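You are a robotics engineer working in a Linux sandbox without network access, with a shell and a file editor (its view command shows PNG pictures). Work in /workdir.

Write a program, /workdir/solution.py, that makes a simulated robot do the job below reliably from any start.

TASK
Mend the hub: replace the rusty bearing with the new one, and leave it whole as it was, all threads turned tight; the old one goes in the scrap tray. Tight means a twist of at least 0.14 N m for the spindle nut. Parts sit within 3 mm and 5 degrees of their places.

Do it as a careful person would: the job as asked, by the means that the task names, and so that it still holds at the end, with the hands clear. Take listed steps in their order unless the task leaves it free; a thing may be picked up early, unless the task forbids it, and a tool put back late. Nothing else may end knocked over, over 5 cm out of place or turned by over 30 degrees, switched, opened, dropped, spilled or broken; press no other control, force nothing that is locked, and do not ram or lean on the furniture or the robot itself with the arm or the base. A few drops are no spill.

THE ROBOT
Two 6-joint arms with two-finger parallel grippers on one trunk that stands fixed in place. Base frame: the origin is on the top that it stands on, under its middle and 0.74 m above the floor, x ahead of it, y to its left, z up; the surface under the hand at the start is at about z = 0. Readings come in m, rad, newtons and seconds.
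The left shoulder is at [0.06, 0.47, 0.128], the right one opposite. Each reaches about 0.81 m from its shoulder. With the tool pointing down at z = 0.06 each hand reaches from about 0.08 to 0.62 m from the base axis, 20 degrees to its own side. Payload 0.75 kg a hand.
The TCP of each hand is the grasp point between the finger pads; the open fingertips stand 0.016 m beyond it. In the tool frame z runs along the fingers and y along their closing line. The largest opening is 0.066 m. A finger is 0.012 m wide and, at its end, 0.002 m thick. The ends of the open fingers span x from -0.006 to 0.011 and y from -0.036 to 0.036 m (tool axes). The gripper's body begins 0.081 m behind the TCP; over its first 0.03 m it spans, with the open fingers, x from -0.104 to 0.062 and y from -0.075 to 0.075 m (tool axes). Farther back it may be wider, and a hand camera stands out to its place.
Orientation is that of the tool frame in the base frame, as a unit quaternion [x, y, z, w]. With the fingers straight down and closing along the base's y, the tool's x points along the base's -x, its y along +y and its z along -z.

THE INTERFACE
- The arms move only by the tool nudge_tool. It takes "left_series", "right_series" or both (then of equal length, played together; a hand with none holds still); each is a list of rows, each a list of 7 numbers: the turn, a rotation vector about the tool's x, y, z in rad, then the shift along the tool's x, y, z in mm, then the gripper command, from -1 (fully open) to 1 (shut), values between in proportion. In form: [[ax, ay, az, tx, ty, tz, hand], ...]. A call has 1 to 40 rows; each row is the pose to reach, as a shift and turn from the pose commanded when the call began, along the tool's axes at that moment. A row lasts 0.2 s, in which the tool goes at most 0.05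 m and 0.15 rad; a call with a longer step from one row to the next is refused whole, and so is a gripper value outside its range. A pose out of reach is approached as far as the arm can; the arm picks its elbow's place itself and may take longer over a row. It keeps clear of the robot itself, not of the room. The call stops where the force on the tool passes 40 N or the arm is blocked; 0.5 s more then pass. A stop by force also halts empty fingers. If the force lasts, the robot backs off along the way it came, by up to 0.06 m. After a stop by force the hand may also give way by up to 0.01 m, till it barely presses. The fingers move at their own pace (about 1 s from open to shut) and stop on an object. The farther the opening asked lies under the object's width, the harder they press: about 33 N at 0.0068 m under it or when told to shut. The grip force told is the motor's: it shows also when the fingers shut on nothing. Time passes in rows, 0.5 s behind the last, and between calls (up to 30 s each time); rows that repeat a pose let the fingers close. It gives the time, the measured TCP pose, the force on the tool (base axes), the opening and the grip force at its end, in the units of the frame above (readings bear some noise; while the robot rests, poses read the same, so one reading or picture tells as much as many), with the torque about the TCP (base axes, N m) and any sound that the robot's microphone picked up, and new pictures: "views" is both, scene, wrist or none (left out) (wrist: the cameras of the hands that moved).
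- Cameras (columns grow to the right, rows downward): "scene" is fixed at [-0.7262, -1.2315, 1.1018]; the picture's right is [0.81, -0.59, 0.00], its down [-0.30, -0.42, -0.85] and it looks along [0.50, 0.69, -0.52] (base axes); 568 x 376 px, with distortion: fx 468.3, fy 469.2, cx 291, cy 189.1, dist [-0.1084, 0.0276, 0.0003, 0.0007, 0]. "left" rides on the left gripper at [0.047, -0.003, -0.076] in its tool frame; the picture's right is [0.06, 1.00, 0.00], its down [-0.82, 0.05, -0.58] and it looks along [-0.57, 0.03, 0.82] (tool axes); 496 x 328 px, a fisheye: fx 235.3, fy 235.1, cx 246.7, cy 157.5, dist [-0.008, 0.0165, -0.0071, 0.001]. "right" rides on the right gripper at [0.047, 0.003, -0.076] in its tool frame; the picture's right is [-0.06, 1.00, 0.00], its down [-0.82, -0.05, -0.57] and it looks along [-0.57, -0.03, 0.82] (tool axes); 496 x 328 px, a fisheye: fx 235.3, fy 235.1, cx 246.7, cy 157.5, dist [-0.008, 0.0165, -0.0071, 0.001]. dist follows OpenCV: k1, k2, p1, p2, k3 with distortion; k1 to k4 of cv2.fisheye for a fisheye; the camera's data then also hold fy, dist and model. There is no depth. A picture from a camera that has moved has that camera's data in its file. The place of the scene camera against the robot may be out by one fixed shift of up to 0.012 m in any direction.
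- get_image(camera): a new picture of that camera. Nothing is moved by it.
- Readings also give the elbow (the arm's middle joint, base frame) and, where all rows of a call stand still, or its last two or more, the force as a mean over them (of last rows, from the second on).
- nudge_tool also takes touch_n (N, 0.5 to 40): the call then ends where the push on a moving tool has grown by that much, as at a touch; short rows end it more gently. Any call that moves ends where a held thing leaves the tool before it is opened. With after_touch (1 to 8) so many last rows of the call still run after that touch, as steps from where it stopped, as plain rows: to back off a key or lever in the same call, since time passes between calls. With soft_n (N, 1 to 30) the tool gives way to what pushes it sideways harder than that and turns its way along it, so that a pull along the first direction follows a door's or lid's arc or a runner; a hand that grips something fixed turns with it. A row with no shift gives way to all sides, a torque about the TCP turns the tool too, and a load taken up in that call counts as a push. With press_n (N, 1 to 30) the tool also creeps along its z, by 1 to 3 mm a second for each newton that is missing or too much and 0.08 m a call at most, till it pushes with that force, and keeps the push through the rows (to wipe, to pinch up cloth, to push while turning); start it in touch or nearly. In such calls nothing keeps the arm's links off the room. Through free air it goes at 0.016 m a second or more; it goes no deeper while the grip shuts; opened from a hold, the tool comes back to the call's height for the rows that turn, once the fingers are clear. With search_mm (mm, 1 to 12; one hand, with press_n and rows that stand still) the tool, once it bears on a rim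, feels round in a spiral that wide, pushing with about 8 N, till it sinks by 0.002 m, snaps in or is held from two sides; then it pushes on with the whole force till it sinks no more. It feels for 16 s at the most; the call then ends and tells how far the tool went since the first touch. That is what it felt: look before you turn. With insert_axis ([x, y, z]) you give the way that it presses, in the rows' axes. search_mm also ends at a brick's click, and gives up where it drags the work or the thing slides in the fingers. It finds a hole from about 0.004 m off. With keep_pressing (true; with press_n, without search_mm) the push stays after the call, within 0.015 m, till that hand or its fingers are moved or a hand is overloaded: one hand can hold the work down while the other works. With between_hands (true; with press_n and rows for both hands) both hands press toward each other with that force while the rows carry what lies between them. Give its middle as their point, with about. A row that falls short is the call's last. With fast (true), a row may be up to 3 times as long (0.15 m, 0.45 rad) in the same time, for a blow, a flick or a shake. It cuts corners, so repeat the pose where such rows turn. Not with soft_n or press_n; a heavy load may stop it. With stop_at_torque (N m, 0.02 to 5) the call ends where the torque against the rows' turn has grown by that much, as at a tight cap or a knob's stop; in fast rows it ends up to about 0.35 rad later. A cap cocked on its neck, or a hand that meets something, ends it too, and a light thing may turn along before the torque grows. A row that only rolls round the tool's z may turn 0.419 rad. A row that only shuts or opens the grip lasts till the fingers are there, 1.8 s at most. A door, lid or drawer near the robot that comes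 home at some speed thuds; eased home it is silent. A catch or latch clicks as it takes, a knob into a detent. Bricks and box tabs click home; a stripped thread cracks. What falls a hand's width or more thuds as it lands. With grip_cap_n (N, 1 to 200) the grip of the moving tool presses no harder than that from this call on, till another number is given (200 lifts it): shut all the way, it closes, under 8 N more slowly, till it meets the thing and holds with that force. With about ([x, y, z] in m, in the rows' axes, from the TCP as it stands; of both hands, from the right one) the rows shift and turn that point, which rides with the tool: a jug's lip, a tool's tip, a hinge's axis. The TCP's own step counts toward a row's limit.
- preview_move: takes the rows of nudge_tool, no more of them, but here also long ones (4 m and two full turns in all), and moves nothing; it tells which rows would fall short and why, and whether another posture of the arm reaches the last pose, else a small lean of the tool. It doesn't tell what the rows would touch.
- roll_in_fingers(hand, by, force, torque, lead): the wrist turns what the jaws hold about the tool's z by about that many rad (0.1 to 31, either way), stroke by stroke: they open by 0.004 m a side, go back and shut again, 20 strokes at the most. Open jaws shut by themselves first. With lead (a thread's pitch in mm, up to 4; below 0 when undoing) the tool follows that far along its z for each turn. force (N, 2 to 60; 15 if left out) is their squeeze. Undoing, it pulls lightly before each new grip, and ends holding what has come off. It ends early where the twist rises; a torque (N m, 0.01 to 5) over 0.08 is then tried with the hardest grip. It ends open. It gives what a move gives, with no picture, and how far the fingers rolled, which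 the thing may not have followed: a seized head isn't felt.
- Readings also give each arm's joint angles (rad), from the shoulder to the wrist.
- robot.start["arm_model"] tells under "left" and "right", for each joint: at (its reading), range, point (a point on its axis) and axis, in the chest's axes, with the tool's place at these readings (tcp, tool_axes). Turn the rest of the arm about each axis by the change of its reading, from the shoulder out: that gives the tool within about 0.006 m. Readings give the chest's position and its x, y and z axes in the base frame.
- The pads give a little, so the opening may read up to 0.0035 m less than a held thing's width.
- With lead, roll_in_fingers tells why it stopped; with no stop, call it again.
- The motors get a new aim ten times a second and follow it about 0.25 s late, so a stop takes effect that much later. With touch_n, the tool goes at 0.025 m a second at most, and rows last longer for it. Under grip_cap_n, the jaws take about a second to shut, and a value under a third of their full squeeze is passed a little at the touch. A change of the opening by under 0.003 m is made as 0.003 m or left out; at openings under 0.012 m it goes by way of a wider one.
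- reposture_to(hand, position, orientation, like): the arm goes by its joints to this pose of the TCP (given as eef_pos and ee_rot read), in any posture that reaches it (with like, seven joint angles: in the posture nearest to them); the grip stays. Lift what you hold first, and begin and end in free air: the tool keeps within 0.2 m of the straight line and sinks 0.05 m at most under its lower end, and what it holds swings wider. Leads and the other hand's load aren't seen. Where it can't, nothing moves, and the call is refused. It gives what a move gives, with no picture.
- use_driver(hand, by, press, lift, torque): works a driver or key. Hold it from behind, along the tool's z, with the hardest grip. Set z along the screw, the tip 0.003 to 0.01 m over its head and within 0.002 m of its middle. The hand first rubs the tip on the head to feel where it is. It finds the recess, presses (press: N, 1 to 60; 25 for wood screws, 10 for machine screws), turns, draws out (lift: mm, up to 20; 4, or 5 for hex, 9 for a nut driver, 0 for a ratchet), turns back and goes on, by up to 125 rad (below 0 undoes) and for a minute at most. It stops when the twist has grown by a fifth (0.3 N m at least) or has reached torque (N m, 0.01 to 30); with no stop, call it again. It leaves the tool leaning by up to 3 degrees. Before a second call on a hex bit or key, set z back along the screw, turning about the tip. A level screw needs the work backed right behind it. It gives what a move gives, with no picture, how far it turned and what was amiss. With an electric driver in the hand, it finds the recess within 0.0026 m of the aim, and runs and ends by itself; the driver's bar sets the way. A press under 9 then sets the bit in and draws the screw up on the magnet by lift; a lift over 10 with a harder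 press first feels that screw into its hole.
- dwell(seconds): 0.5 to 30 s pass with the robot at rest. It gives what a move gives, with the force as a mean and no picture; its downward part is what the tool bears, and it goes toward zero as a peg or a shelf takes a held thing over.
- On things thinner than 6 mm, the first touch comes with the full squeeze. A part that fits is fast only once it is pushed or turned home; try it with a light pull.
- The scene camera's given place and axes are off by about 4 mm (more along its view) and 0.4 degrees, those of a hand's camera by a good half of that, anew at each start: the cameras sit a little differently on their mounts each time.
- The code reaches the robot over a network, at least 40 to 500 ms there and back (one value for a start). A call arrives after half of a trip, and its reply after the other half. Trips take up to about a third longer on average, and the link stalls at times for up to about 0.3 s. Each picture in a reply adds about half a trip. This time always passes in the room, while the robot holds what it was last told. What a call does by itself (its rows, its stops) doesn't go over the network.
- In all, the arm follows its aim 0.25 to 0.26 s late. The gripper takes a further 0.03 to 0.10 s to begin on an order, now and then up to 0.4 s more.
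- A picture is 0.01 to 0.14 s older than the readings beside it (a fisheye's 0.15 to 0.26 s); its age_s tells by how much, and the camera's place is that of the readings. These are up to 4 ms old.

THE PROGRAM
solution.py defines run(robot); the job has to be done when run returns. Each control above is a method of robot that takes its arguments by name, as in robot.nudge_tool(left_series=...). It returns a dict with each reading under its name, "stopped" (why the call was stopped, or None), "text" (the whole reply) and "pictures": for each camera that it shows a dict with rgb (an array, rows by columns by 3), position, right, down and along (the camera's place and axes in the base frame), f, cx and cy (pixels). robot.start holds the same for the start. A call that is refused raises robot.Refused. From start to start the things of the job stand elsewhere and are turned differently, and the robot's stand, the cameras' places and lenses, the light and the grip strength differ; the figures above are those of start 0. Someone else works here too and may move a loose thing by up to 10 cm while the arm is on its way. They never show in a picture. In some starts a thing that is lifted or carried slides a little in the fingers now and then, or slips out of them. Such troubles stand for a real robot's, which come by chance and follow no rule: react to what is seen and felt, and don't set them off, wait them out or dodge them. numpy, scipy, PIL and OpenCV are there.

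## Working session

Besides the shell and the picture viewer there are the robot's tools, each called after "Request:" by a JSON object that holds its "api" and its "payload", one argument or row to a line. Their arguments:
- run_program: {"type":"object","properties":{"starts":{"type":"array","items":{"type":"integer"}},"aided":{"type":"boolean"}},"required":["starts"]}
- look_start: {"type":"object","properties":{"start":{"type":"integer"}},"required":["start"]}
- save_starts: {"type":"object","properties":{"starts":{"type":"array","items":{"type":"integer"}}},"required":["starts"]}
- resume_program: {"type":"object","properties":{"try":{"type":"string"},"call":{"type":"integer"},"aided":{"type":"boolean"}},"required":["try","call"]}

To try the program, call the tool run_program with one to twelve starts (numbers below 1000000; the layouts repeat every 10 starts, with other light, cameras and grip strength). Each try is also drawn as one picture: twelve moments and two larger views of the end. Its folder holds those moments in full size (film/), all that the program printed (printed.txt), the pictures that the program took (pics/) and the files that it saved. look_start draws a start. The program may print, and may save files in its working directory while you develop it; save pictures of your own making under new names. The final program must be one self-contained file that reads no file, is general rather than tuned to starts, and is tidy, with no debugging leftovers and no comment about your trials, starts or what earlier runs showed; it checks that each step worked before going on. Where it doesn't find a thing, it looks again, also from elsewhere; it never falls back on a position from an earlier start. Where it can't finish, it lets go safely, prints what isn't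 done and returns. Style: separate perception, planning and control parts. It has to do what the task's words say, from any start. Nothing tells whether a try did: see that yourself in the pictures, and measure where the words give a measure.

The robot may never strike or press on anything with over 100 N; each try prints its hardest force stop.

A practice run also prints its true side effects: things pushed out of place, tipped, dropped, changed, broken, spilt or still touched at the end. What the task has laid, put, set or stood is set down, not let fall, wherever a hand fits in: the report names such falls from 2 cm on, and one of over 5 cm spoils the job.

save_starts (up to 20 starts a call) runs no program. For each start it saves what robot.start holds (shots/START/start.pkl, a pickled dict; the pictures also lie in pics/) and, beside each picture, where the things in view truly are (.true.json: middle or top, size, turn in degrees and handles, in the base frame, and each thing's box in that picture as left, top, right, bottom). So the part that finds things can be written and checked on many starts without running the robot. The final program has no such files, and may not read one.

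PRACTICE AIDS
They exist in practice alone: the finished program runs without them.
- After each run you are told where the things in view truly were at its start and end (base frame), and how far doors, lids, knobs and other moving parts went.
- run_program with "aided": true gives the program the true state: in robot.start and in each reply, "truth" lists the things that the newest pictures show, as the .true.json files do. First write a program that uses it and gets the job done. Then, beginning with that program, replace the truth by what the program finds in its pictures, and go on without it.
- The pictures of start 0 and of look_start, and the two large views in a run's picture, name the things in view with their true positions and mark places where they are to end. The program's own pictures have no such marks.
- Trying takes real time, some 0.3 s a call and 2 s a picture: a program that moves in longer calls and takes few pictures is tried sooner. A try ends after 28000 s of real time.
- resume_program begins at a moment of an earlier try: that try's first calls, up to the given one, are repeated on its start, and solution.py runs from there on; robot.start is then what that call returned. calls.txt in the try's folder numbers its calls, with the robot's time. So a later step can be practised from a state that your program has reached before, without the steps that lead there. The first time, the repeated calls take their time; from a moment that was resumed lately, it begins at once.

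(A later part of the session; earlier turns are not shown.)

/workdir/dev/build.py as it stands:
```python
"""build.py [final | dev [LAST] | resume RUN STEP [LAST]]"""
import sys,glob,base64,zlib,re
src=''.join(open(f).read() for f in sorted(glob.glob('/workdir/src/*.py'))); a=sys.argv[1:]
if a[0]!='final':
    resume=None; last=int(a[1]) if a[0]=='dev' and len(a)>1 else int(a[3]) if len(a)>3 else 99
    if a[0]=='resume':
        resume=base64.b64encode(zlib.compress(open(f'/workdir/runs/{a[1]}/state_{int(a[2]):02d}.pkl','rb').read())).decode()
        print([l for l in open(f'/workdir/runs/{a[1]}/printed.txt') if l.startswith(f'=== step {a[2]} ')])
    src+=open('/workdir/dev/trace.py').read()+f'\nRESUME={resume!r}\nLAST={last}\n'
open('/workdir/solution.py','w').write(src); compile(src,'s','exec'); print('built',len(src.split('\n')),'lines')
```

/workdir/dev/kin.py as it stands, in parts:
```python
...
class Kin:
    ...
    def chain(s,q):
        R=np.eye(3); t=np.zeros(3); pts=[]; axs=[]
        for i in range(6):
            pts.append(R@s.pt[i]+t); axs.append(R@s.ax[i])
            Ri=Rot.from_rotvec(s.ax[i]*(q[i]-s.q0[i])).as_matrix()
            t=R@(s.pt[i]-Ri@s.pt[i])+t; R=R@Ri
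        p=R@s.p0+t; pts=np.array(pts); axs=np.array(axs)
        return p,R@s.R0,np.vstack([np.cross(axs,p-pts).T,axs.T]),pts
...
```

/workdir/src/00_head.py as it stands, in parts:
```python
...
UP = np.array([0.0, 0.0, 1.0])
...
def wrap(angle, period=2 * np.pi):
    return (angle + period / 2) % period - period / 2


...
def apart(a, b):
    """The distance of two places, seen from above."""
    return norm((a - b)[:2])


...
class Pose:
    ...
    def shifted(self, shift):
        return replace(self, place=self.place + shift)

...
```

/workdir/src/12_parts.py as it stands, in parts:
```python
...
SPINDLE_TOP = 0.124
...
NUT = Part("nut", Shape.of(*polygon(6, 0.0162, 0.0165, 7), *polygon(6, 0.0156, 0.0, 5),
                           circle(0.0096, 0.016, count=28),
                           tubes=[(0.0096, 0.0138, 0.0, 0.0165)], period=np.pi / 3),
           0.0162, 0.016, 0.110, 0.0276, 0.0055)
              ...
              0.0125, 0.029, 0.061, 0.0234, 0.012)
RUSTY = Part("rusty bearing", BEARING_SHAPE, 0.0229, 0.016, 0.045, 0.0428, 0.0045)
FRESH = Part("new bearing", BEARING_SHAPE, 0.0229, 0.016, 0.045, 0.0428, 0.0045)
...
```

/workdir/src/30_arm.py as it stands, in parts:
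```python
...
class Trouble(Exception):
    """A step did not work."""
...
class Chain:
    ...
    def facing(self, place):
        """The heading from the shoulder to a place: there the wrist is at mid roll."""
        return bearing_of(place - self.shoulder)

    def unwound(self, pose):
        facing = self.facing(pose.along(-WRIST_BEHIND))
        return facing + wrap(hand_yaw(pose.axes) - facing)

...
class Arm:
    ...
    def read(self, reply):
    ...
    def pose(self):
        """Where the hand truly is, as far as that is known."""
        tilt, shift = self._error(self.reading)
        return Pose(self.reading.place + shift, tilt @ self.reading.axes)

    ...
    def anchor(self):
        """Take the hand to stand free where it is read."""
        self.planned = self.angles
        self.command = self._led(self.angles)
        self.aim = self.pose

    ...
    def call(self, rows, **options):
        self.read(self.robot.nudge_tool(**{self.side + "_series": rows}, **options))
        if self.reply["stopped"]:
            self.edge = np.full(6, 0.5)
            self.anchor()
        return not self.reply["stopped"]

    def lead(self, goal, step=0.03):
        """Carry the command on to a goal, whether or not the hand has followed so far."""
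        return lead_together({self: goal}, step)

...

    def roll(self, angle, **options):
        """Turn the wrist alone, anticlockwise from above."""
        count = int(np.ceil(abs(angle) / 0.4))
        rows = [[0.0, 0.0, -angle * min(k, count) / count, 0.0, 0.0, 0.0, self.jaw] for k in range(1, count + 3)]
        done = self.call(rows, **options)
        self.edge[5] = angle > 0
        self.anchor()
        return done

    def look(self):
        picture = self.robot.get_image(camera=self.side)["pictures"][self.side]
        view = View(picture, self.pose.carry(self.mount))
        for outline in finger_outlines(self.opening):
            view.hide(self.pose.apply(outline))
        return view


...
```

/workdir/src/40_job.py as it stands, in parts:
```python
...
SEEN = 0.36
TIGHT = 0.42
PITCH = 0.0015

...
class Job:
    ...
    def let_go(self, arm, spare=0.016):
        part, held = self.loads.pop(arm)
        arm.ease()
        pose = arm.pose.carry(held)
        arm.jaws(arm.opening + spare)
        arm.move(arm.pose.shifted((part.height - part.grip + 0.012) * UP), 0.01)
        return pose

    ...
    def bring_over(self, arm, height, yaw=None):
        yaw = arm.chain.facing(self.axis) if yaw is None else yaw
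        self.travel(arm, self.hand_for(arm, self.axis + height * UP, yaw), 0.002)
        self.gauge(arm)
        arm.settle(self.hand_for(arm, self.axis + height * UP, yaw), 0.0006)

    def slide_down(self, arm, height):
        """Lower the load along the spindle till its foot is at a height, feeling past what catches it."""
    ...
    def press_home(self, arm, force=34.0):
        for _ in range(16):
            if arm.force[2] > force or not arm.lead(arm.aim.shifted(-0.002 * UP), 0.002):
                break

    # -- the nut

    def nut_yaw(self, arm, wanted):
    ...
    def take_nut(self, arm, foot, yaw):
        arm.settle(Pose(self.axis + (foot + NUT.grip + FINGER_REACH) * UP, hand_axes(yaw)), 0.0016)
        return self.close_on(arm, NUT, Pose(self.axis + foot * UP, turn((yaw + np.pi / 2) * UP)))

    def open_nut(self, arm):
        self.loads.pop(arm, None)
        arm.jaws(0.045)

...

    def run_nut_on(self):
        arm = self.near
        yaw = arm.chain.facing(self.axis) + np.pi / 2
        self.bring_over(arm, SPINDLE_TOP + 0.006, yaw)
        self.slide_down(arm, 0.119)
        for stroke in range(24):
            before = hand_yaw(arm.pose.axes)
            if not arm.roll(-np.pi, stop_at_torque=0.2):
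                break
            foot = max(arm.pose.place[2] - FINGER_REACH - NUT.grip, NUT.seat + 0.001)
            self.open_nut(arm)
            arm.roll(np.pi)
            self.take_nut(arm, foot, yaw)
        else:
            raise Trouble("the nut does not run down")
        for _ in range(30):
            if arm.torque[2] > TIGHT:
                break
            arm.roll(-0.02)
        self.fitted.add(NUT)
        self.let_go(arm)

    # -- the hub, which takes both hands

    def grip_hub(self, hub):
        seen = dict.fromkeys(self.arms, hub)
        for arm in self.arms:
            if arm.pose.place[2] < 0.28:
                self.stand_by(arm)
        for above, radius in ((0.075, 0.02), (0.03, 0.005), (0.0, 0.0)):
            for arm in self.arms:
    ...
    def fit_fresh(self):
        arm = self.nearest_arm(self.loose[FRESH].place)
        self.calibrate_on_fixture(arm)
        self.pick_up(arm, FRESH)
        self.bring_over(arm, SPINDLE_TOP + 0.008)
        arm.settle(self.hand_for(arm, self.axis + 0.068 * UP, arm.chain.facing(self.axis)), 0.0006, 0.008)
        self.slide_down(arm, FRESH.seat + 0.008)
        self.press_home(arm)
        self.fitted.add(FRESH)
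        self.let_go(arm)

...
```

View /workdir/runs/037_start0/film.png

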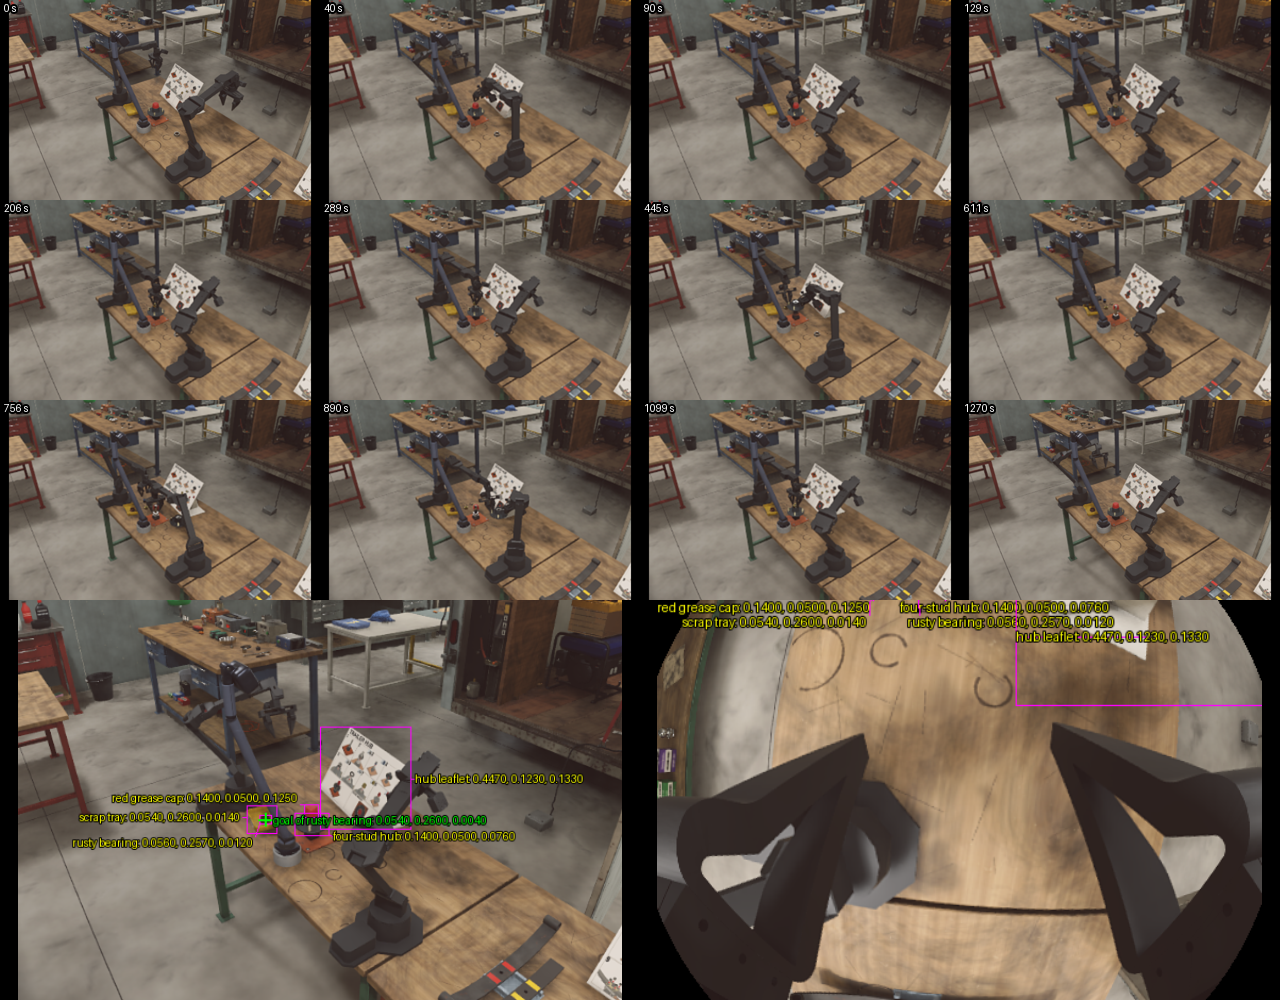

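```bash
cd /workdir && cut -c1-190 runs/037_start0/printed.txt | sed -n '/=== step 6/,/=== step 7/p' | grep -v "^ *[0-9]* *\.\. .*xxx" | head -60;  cut -c1-170 runs/037_start0/printed.txt | sed -n '/=== step 10/,/=== step 12/p'
```

```text
=== step 6 after call 286 time None
 286  > scrap_rusty
 286   > calibrate_on_fixture left
 290    . settle n1  l [140.1  49.8 159.3] off[-0.3  0.3 -0.7] F[-1. -1. -7.] Tz0.03 w0.0660
 291    ~ fit_fixture pic 291 P([139.6  52.    0.2] tilt 0.1 yaw 1 s0.69) 
 296    . settle n5  l [141.3  48.6 160.4] off[ 0.6 -0.9  0.6] F[-0. -2.  6.] Tz0.01 w0.0660
 297    ~ fit_fixture pic 297 P([139.8  51.6  -0.1] tilt 0.1 yaw 91 s0.68) 
 297   > pull_off left rusty bearing
 299    . settle n2  l [140.2  49.9  83.1] off[-0.1  0.  -0.2] F[-0.  1.  4.] Tz-0.03 w0.0660
 301    . settle n2  l [140.7  49.4  64.1] off[ 0.2  0.3 -1.6] F[-0. -2.  6.] Tz0.02 w0.0660
 302    . jaws n1  l [140.9  49.6  63.7] off[ 0.4  0.5 -2. ] F[ 1. -5. 10.] Tz-0.03 w0.0432
 302    > draw_up left
 303       .. l [141.1  50.1  67.8] off[0.2 0.5 0.1] F[ 2. -4. -8.] Tz0.01 w0.0432
 304       .. l [141.2  50.2  70.4] off[ 0.3  0.6 -1.3] F[ 2. -3. -9.] Tz0.00 w0.0432
 305       .. l [141.1  50.   73.6] off[ 0.2  0.4 -2.1] F[ 0. -2. -9.] Tz0.01 w0.0432
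 306       .. l [141.1  50.4  77.8] off[ 0.2  0.8 -1.9] F[ 0. -2. -8.] Tz0.01 w0.0432
 307    < draw_up True
 307    > gauge left
 308     ~ fit pic 308 P([140.2  51.  132.6] tilt 0.2 yaw 0 s0.61) usty bearing d[ 0.2  1.  -0.4] t0 y-90.0
 308   > set_down left [52.9, 259.3, 4.0]
 313    . settle n2  l [ 53.3 258.5  42.6] off[ 1.2 -0.   1.5] F[-1. -1.  5.] Tz-0.05 w0.0432
 314      .. l [ 53.3 258.5  39.2] off[ 1.2 -0.   2.1] F[-0. -1.  6.] Tz-0.01 w0.0432
 315      .. l [ 53.6 258.4  34.2] off[ 1.5 -0.1  1.1] F[ 0. -0.  6.] Tz-0.03 w0.0432
 316      .. l [ 53.5 257.8  30.9] off[ 1.4 -0.7  1.8] F[1. 0. 5.] Tz-0.09 w0.0432
 317      .. l [ 53.4 258.1  27.6] off[ 1.3 -0.4  2.5] F[-1. -1.  6.] Tz-0.04 w0.0432
 318      .. l [ 53.4 258.3  23.2] off[ 1.3 -0.2  2.1] F[-0. -1.  6.] Tz-0.08 w0.0432
 319      .. l [ 53.6 257.2  21.6] off[ 1.5 -1.3  4.5] F[ 0.  2. 22.] Tz-0.04 w0.0432
 319    . lower n6 True l [ 53.6 257.2  21.6] off[ 1.5 -1.3  4.5] F[ 0.  2. 22.] Tz-0.04 w0.0432
 319    > let_go left
 320     . ease n1  l [ 54.2 257.3  21.5] off[ 0.6  0.1 -0.1] F[-1.  2. -4.] Tz0.07 w0.0432
 321     . jaws n1  l [ 54.7 257.4  21.6] off[1.1 0.2 0. ] F[-1.  1. -4.] Tz0.08 w0.0592
 322    < let_go P([ 54.9 258.5   2.4] tilt 0.5 yaw -27 s0.61)
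 322   < set_down P([ 54.9 258.5   2.4] tilt 0.5 yaw -27 s0.61)
=== step 7 after call 322 time 616.7
=== step 10 after call 489 time 944.1
 489  > fit_washer
 489   > fit_ring washer
 489    > pick_up left washer
 494     . settle n2  l [231.4 251.1  62.9] off[-0.5 -0.4 -0.9] F[ 1. -0.  5.] Tz0.02 w0.0660
 495     ~ fit pic 495 P([229.6 250.    0.3] tilt 0.2 yaw -0 s0.93) indle washer d[-0.4 -1.  -0.2] t0 y40.0
 496     . settle n1  l [231.5 250.9  29.9] off[ 0.4 -1.1  0.6] F[ 1. -2.  6.] Tz-0.06 w0.0660
 497     ~ fit pic 497 P([229.9 249.9   0.7] tilt 0.3 yaw -0 s0.88) indle washer d[-0.1 -1.1  0.2] t0 y40.0
 498     . settle n1  l [231.  252.1  24.4] off[-0.4  0.3 -0.3] F[-0. -1.  6.] Tz-0.04 w0.0580
 499       .. l [231.5 252.2  20.6] off[ 0.1  0.4 -1.1] F[-0.  0.  7.] Tz-0.06 w0.0580
 500       .. l [231.2 252.7  17.2] off[-0.2  0.9 -1.5] F[ 2. -0.  5.] Tz0.04 w0.0580
 501       .. l [231.3 252.7  17. ] off[-0.1  0.9  1.3] F[ 1.  2. 15.] Tz-0.03 w0.0582
 501     . lower n3 True l [231.3 252.7  17. ] off[-0.1  0.9  1.3] F[ 1.  2. 15.] Tz-0.03 w0.0582
 502     . ease n1  l [231.2 252.7  17.1] off[-0.1  0.   0.1] F[ 3. -4.  5.] Tz0.01 w0.0582
 503     . jaws n1  l [231.  253.7  16.9] off[-0.3  1.  -0.1] F[ 2. -2.  0.] Tz-0.01 w0.0312
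 504    > bring_over left 0.13
 508     . settle n1  l [140.6  48.2 146. ] off[-0.1  0.1  0.2] F[  3. -16.   1.] Tz0.00 w0.0312
 508     > gauge left
 509      ~ fit pic 509 P([140.1  51.8 130.5] tilt 0.2 yaw -132 s0.56) indle washer d[0.1 2.8 2. ] t1 y-90.0
 510     . settle n1  l [140.6  48.4 146.1] off[0.1 0.1 0.6] F[  2. -10.   0.] Tz-0.02 w0.0312
 510    > slide_down left 0.106
 511       .. l [139.8  48.  142.2] off[-0.7 -0.3 -0.3] F[-0.  1.  4.] Tz0.00 w0.0312
 512       .. l [140.1  48.3 139.9] off[-0.4  0.   0.4] F[-1. -2.  5.] Tz-0.03 w0.0312
 513       .. l [141.   48.4 138.1] off[0.5 0.1 1.6] F[ 0. -2.  7.] Tz-0.02 w0.0312
 514       .. l [140.8  48.9 134.9] off[0.3 0.6 1.4] F[ 0. -2.  6.] Tz0.01 w0.0312
 515       .. l [140.7  49.  131.7] off[0.2 0.7 1.2] F[ 1. -1.  6.] Tz-0.02 w0.0312
 516       .. l [140.7  48.7 128.5] off[0.2 0.4 1. ] F[-1.  1.  6.] Tz-0.01 w0.0312
 517       .. l [140.8  48.8 126.9] off[0.3 0.5 2.4] F[-1.  1.  7.] Tz-0.03 w0.0310
 518       .. l [140.7  48.1 123.4] off[ 0.2 -0.2  1.9] F[-1. -0. 10.] Tz-0.01 w0.0308
 519       .. l [140.7  48.1 123.3] off[ 0.2 -0.2  4.8] F[ 0. -4. 18.] Tz-0.03 w0.0308
 519     . lower n9 True l [140.7  48.1 123.3] off[ 0.2 -0.2  4.8] F[ 0. -4. 18.] Tz-0.03 w0.0308
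 519    > let_go left 0.005
 520     . ease n1  l [140.7  48.1 123.5] off[0.  0.  0.2] F[ 0.  1. -1.] Tz0.05 w0.0308
 521     . jaws n1  l [140.4  48.  123.6] off[-0.3 -0.1  0.3] F[-1.  1. -2.] Tz0.04 w0.0342
 522    < let_go P([140.1  51.7 108. ] tilt 0.1 yaw -132 s0.56)
=== step 11 after call 522 time 999.4
 522  > fit_nut
 522   > pick_up left nut
 526    . settle n1  l [161.6 218.5  76.6] off[-0.6  0.4  0.7] F[ 0. -1.  6.] Tz-0.05 w0.0656
 527    ~ fit pic 527 P([159.3 220.1  -1.4] tilt 0.1 yaw 53 s0.68) spindle nut d[-0.7  1.1 -1.4] t0 y49.0
 528    . settle n1  l [161.4 219.6  39.4] off[ 0.1  1.  -1.2] F[ 1. -2.  7.] Tz-0.03 w0.0656
 529    ~ fit pic 529 P([159.6 220.5   0. ] tilt 0.2 yaw 52 s0.66) spindle nut d[-0.4  1.5  0. ] t0 y49.0
 530    . settle n1  l [161.3 219.3  22.1] off[-0.3  0.4  0.6] F[-0. -2.  6.] Tz-0.09 w0.0556
 531    . jaws n1  l [161.  219.6  21.8] off[-0.6  0.7  0.3] F[ 3. -3. 14.] Tz-0.04 w0.0276
 532   > run_nut_on
 532    > bring_over left 0.13 0.1892
 536     . settle n1  l [140.7  52.2 152.3] off[-0.7  0.   0.5] F[  4. -15.   3.] Tz-0.04 w0.0276
 536     > gauge left
 537      ~ fit pic 537 P([139.3  52.1 130.6] tilt 0.6 yaw 101 s0.47) spindle nut d[-0.7  1.1  0.6] t1 y99.0
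 538     . settle n1  l [140.9  52.4 152.4] off[-0.4  0.3  0.7] F[  2. -13.   1.] Tz0.01 w0.0276
 538    > slide_down left 0.119
 539       .. l [141.9  51.9 149.9] off[ 0.6 -0.2  1.2] F[ 0. -3.  4.] Tz-0.01 w0.0276
 540       .. l [141.9  52.  148.1] off[ 0.6 -0.1  2.4] F[ 0. -1.  4.] Tz0.00 w0.0276
 541       .. l [141.9  52.5 145.2] off[0.6 0.4 2.5] F[ 1. -2.  5.] Tz0.04 w0.0276
 542       .. l [141.4  52.  141.7] off[ 0.1 -0.1  2. ] F[ 0. -6. 10.] Tz-0.03 w0.0276
 543       .. l [141.4  52.  141.7] off[ 0.1 -0.1  5. ] F[ 0. -9. 15.] Tz-0.01 w0.0276
 543     . lower n5 True l [141.4  52.  141.7] off[ 0.1 -0.1  5. ] F[ 0. -9. 15.] Tz-0.01 w0.0276
 544    . roll n1 True l [139.3  51.5 140.7] off[0. 0. 0.] F[-0. -8. 13.] Tz-0.01 w0.0276
 545    . jaws n1  l [140.7  53.5 138. ] off[ 1.4  2.  -2.7] F[-2. -2.  4.] Tz-0.02 w0.0446
 546    . roll n1 True l [141.8  53.9 137.4] off[0. 0. 0.] F[ 0. -4.  5.] Tz-0.06 w0.0446
 547    . settle n1  l [140.3  51.5 141.8] off[ 0.3 -0.4  1.1] F[-3. 13. -4.] Tz0.02 w0.0446
 548    . jaws n1  l [140.3  51.5 141.9] off[ 0.3 -0.4  1.2] F[-3. 12.  0.] Tz0.02 w0.0276
 549    . roll n1 True l [140.   51.7 141.3] off[0. 0. 0.] F[-0. 10.  0.] Tz0.07 w0.0276
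 550    . jaws n1  l [139.6  51.4 141.3] off[-0.4 -0.3  0. ] F[-1.  8. -0.] Tz0.01 w0.0448
 551    . roll n1 True l [139.5  50.7 141.4] off[0. 0. 0.] F[-1.  4.  0.] Tz-0.04 w0.0448
 552    . settle n1  l [139.4  51.7 140.9] off[-0.6 -0.2 -0.4] F[  2. -12.   1.] Tz-0.08 w0.0448
 553    . jaws n1  l [139.9  51.7 141. ] off[-0.1 -0.2 -0.3] F[  3. -14.  -1.] Tz0.04 w0.0276
 554    . roll n1 True l [140.5  51.8 140.5] off[0. 0. 0.] F[  3. -13.   0.] Tz0.05 w0.0276
 555    . jaws n1  l [140.2  52.6 140.4] off[-0.3  0.8 -0.1] F[ 1. -5. -4.] Tz0.07 w0.0448
 556    . roll n1 True l [140.2  52.5 141.7] off[0. 0. 0.] F[ 2. -9. -1.] Tz-0.06 w0.0448
 557    . settle n1  l [140.4  52.3 139.8] off[ 0.4  0.4 -0.7] F[-3. 13. -4.] Tz0.08 w0.0448
 558    . jaws n1  l [140.4  51.8 139.9] off[ 0.4 -0.1 -0.6] F[-3. 13.  0.] Tz0.00 w0.0276
 559    . roll n1 True l [140.1  51.6 139. ] off[0. 0. 0.] F[-2.  3.  3.] Tz0.05 w0.0276
 560    . jaws n1  l [140.2  51.6 139.1] off[0.1 0.  0.1] F[-3.  9. -3.] Tz0.01 w0.0448
 561    . roll n1 True l [140.4  51.4 139.3] off[0. 0. 0.] F[-1.  8. -3.] Tz-0.04 w0.0448
 562    . settle n1  l [140.6  52.  139.3] off[0.6 0.1 0.3] F[  3. -16.   1.] Tz-0.04 w0.0448
 563    . jaws n1  l [140.9  51.8 139.4] off[ 0.9 -0.1  0.4] F[  3. -13.  -1.] Tz0.02 w0.0276
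 564    . roll n1 True l [139.5  51.6 138.9] off[0. 0. 0.] F[  1. -10.  -1.] Tz0.06 w0.0276
 565    . jaws n1  l [139.6  52.4 139.1] off[0.1 0.8 0.2] F[ 0. -2. -5.] Tz0.03 w0.0448
 566    . roll n1 True l [139.4  53.1 140. ] off[0. 0. 0.] F[ 2. -8. -2.] Tz-0.05 w0.0448
 567    . settle n1  l [139.6  51.6 139.7] off[-0.4 -0.3  0.8] F[-3. 12. -4.] Tz0.03 w0.0448
 568    . jaws n1  l [139.9  51.7 139.8] off[-0.1 -0.2  0.9] F[-2.  8.  0.] Tz0.00 w0.0276
 569    . roll n1 True l [140.5  51.6 139.1] off[0. 0. 0.] F[-2.  8.  3.] Tz0.06 w0.0276
 570    . jaws n1  l [140.1  51.2 139.2] off[-0.4 -0.4  0.1] F[-3. 10. -0.] Tz-0.04 w0.0448
 571    . roll n1 True l [140.8  51.1 139. ] off[0. 0. 0.] F[-0. -1.  3.] Tz-0.06 w0.0448
 572    . settle n1  l [140.2  52.3 139.6] off[0.2 0.4 0.5] F[  4. -16.   1.] Tz-0.05 w0.0448
 573    . jaws n1  l [139.9  51.8 139.6] off[-0.1 -0.1  0.5] F[  3. -13.  -0.] Tz-0.05 w0.0276
 574    . roll n1 True l [140.6  52.  139.1] off[0. 0. 0.] F[  3. -13.  -0.] Tz0.06 w0.0276
 575    . jaws n1  l [139.4  52.5 139.6] off[-1.2  0.5  0.5] F[ 2. -3. -4.] Tz0.06 w0.0448
 576    . roll n1 True l [138.6  52.4 140.1] off[0. 0. 0.] F[  3. -10.   0.] Tz-0.05 w0.0448
 577    . settle n1  l [139.9  51.9 138.4] off[-0.1  0.  -0.7] F[-3. 13. -2.] Tz0.02 w0.0448
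 578    . jaws n1  l [140.3  51.6 138.5] off[ 0.3 -0.3 -0.6] F[-3. 13. -0.] Tz0.03 w0.0276
 579    . roll n1 True l [139.9  51.5 137.8] off[0. 0. 0.] F[-2.  4.  2.] Tz0.04 w0.0276
 580    . jaws n1  l [140.6  51.6 137.6] off[ 0.7  0.1 -0.2] F[-1.  6. -0.] Tz-0.01 w0.0448
 581    . roll n1 True l [141.   51.4 137.7] off[0. 0. 0.] F[-1.  7. -2.] Tz0.00 w0.0448
 582    . settle n1  l [139.6  52.  138.4] off[-0.4  0.1  0.6] F[  4. -15.   2.] Tz-0.05 w0.0448
 583    . jaws n1  l [139.4  51.6 138.3] off[-0.6 -0.3  0.5] F[  3. -15.  -0.] Tz-0.03 w0.0276
 584    . roll n1 True l [141.   52.  137.8] off[0. 0. 0.] F[  4. -13.   1.] Tz0.02 w0.0276
 585    . jaws n1  l [140.2  52.2 137.9] off[-0.8  0.2  0.1] F[  3. -12.  -1.] Tz0.04 w0.0448
 586    . roll n1 True l [139.   52.9 138.5] off[0. 0. 0.] F[ 2. -7. -3.] Tz-0.02 w0.0448
 587    . settle n1  l [139.1  52.5 138.5] off[-0.9  0.6  0.7] F[-3. 12. -3.] Tz-0.03 w0.0448
 588    . jaws n1  l [139.4  51.4 138.3] off[-0.6 -0.5  0.5] F[-2.  9. -1.] Tz0.02 w0.0276
 589    . roll n1 True l [141.1  51.8 137.5] off[0. 0. 0.] F[-3. 15.  0.] Tz0.11 w0.0276
 590    . jaws n1  l [141.1  51.1 137.5] off[ 0.  -0.7  0. ] F[-3. 13. -4.] Tz0.05 w0.0448
 591    . roll n1 True l [141.1  50.8 137.5] off[0. 0. 0.] F[-1.  7. -1.] Tz-0.03 w0.0448
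 592    . settle n1  l [140.4  51.7 137.6] off[ 0.4 -0.2  0.1] F[  4. -15.   1.] Tz-0.07 w0.0448
 593    . jaws n1  l [139.9  51.7 137.5] off[-0.1 -0.2  0. ] F[  3. -12.   0.] Tz-0.04 w0.0276
 594    . roll n1 True l [140.6  52.  136.8] off[0. 0. 0.] F[  4. -10.  -1.] Tz-0.03 w0.0276
 595    . jaws n1  l [139.4  52.6 137. ] off[-1.2  0.6  0.2] F[ 1. -3. -4.] Tz0.07 w0.0448
 596    . roll n1 True l [138.1  52.3 138. ] off[0. 0. 0.] F[ 0. -5. -3.] Tz-0.04 w0.0448
 597    . settle n1  l [141.   51.4 136.9] off[ 1.  -0.5  0.1] F[-3. 13. -4.] Tz0.06 w0.0448
 598    . jaws n1  l [141.3  51.8 137. ] off[ 1.3 -0.1  0.2] F[-4. 14. -1.] Tz-0.01 w0.0276
 599    . roll n1 True l [139.   51.1 136.2] off[0. 0. 0.] F[-4.  8.  3.] Tz0.28 w0.0276
 600    . jaws n1  l [140.4  51.2 136.2] off[1.4 0.1 0. ] F[-3.  6. -1.] Tz0.07 w0.0446
 601    . roll n1 True l [141.3  50.9 136.2] off[0. 0. 0.] F[ 1. -0.  2.] Tz-0.03 w0.0446
 602    . settle n1  l [140.   52.2 137.3] off[0.  0.3 1.1] F[  2. -16.   1.] Tz-0.04 w0.0446
 603    . jaws n1  l [140.3  51.9 137.3] off[0.3 0.  1.1] F[  3. -14.  -1.] Tz0.04 w0.0278
 604    !! stopped in row 2 (left hand): the torque grew by the amount asked; the commanded pose is now the measured one stopped in row 2 (left hand): the torque grew by 
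 604    . roll n1 False l [132.8  50.7 137.5] off[0. 0. 0.] F[-5.  3. -1.] Tz-0.27 w0.0278
 605    . roll n1 True l [132.8  50.6 137.5] off[0. 0. 0.] F[-5.  0.  2.] Tz-0.05 w0.0276
 606    . roll n1 True l [132.8  50.6 137.5] off[0. 0. 0.] F[-5. -4.  2.] Tz0.24 w0.0276
 607    . roll n1 True l [133.   50.7 137.5] off[0. 0. 0.] F[-6. -2.  1.] Tz0.32 w0.0276
 608    . roll n1 True l [133.1  50.7 137.5] off[0. 0. 0.] F[-5. -1.  0.] Tz0.41 w0.0278
 609    . roll n1 True l [133.   50.8 137.4] off[0. 0. 0.] F[-4. -8.  6.] Tz0.38 w0.0278
 610    . roll n1 True l [132.7  50.8 137.5] off[0. 0. 0.] F[-4. -4.  4.] Tz0.39 w0.0278
 611    . roll n1 True l [125.6  53.  137.3] off[0. 0. 0.] F[-10.   8.   4.] Tz0.03 w0.0178
 612    . roll n1 True l [125.   53.5 137.4] off[0. 0. 0.] F[-12.  12.   0.] Tz0.01 w0.0166
 613    !! stopped in row 3 (left hand): the held thing left the tool; the commanded pose is now the measured one stopped in row 3 (left hand): the held thing left the to
 613    . roll n1 False l [122.1  48.6 138.3] off[0. 0. 0.] F[ 1. -6.  2.] Tz-0.04 w0.0000
 614    . roll n1 True l [122.1  48.7 138.2] off[0. 0. 0.] F[ 0. -3.  3.] Tz-0.02 w0.0000
 615    . roll n1 True l [122.   48.7 138.2] off[0. 0. 0.] F[ 0. -3.  2.] Tz-0.01 w0.0000
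 616    . roll n1 True l [122.   48.7 138.1] off[0. 0. 0.] F[ 0. -3.  2.] Tz-0.02 w0.0000
 617    . roll n1 True l [121.9  48.7 138.1] off[0. 0. 0.] F[-1.  3.  0.] Tz0.02 w0.0000
 618    . roll n1 True l [121.9  48.7 138.1] off[0. 0. 0.] F[-2.  1.  1.] Tz0.00 w0.0000
 619    . roll n1 True l [121.8  48.7 138.2] off[0. 0. 0.] F[-1.  3. -1.] Tz0.04 w0.0000
 620    . roll n1 True l [121.8  48.6 138.2] off[0. 0. 0.] F[-1.  2. -1.] Tz0.02 w0.0000
 621    . roll n1 True l [121.8  48.8 138.3] off[0. 0. 0.] F[-2.  8. -4.] Tz0.06 w0.0000
 622    . roll n1 True l [121.8  48.7 138.4] off[0. 0. 0.] F[-1.  2. -0.] Tz0.02 w0.0000
 623    . roll n1 True l [121.8  48.7 138.4] off[0. 0. 0.] F[-1.  1.  1.] Tz0.02 w0.0000
 624    . roll n1 True l [121.8  48.7 138.4] off[0. 0. 0.] F[-1.  1. -0.] Tz0.01 w0.0000
 625    . roll n1 True l [121.7  48.7 138.4] off[0. 0. 0.] F[-2.  2. -0.] Tz0.02 w0.0000
 626    . roll n1 True l [121.7  48.7 138.4] off[0. 0. 0.] F[ 0. -1.  0.] Tz0.01 w0.0000
 627    . roll n1 True l [121.7  48.7 138.5] off[0. 0. 0.] F[-1.  2. -2.] Tz0.02 w0.0000
 628    . roll n1 True l [121.7  48.6 138.5] off[0. 0. 0.] F[-0. -1. -0.] Tz0.00 w0.0000
 629    . roll n1 True l [121.7  48.7 138.5] off[0. 0. 0.] F[-0. -2.  2.] Tz-0.01 w0.0000
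 630    . roll n1 True l [121.6  48.7 138.4] off[0. 0. 0.] F[ 1. -3.  1.] Tz-0.01 w0.0000
 631    . roll n1 True l [121.6  48.7 138.4] off[0. 0. 0.] F[-1. -2.  1.] Tz-0.01 w0.0000
 632    . roll n1 True l [121.6  48.7 138.4] off[0. 0. 0.] F[-1.  1.  0.] Tz0.04 w0.0000
 633    . roll n1 True l [121.5  48.8 138.3] off[0. 0. 0.] F[-0. -4.  2.] Tz-0.03 w0.0000
 634    . roll n1 True l [121.5  48.8 138.2] off[0. 0. 0.] F[-0.  1.  1.] Tz-0.01 w0.0000
 634    > let_go left
 635     . ease n1  l [121.5  48.8 138.2] off[0. 0. 0.] F[-1.  2.  0.] Tz0.02 w0.0000
 636     . jaws n1  l [118.   48.  138.8] off[-3.5 -0.8  0.6] F[-4.  3. -2.] Tz0.06 w0.0156
 637    < let_go P([120.4  48.5 115.6] tilt 1.8 yaw 61 s0.00)
=== step 12 after call 637 time 1199.2
```

```bash
cd /workdir && python3 - <<'E'
s=open('src/30_arm.py').read()
a=s.index("    def roll(self"); b=s.index("    def look(self)")
s=s[:a]+'''    def roll(self, angle, pace=0.4, **options):
        """Turn the wrist alone, anticlockwise from above; False if it was stopped."""
        steps = int(np.ceil(abs(angle) / pace))
        for first in range(0, steps, 36):
            count = min(steps - first, 36)
            rows = [[0.0, 0.0, -angle * min(k, count) / steps, 0.0, 0.0, 0.0, self.jaw] for k in range(1, count + 3)]
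            if not self.call(rows, **options):
                return False
        self.edge[5] = angle > 0
        self.anchor()
        return True

'''+s[b:]
open('src/30_arm.py','w').write(s)

s=open('src/40_job.py').read()
a=s.index("    def run_nut_on(self):"); b=s.index("    # -- the hub, which")
s=s[:a]+'''    def tighten(self, arm):
        """Turn on in small steps; True once the twist is well above what counts as tight."""
        start = arm.pose.place
        for step in range(24):
            arm.roll(-0.015)
            if apart(arm.pose.place, start) > 0.003 or step > 8 and arm.torque[2] < 0.17:
                return False
            if arm.torque[2] > TIGHT:
                return True
        return False

    def run_nut_on(self):
        arm = self.near
        first = arm.chain.facing(self.axis) + np.pi / 2
        self.bring_over(arm, SPINDLE_TOP + 0.006, first)
        self.slide_down(arm, THREAD_TOP)
        for stroke in range(1, 22):
            running = arm.roll(-np.pi, 0.4 if stroke < 9 else 0.05, stop_at_torque=0.17) and arm.torque[2] < 0.2
            yaw = arm.chain.unwound(arm.pose)
            self.open_nut(arm)
            back = first - yaw - wrap(first - yaw, np.pi / 3)
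            arm.roll(back)
            if not self.take_nut(arm, max(THREAD_TOP - stroke * PITCH / 2, NUT.seat), yaw + back):
                raise Trouble("the fingers do not find the nut")
            if not running and self.tighten(arm):
                self.fitted.add(NUT)
                self.let_go(arm)
                return
            if stroke < 4:
                arm.lead(arm.aim.shifted(-0.002 * UP), 0.002)
        raise Trouble("the nut does not get tight")

'''+s[b:]
s=s.replace("TIGHT = 0.42\n","TIGHT = 0.38\nTHREAD_TOP = 0.119\n")
s=s.replace("""        self.slide_down(arm, FRESH.seat + 0.008)
        self.press_home(arm)
""","""        self.slide_down(arm, FRESH.seat)
""")
s=s.replace('''            if arm.force[2] > force or not arm.lead(arm.aim.shifted(-0.002 * UP), 0.002):
                break
''','''            if arm.force[2] > force or not arm.lead(arm.aim.shifted(-0.002 * UP), 0.002):
                break
            if "snap" in arm.reply["text"]:
                break
''')
open('src/40_job.py','w').write(s)
s=open('src/12_parts.py').read()
s=s.replace('0.045, 0.0428, 0.0045)','0.045, 0.0434, 0.0045)')
open('src/12_parts.py','w').write(s)
E
python3 dev/build.py dev
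```

```text
built 1612 lines
```

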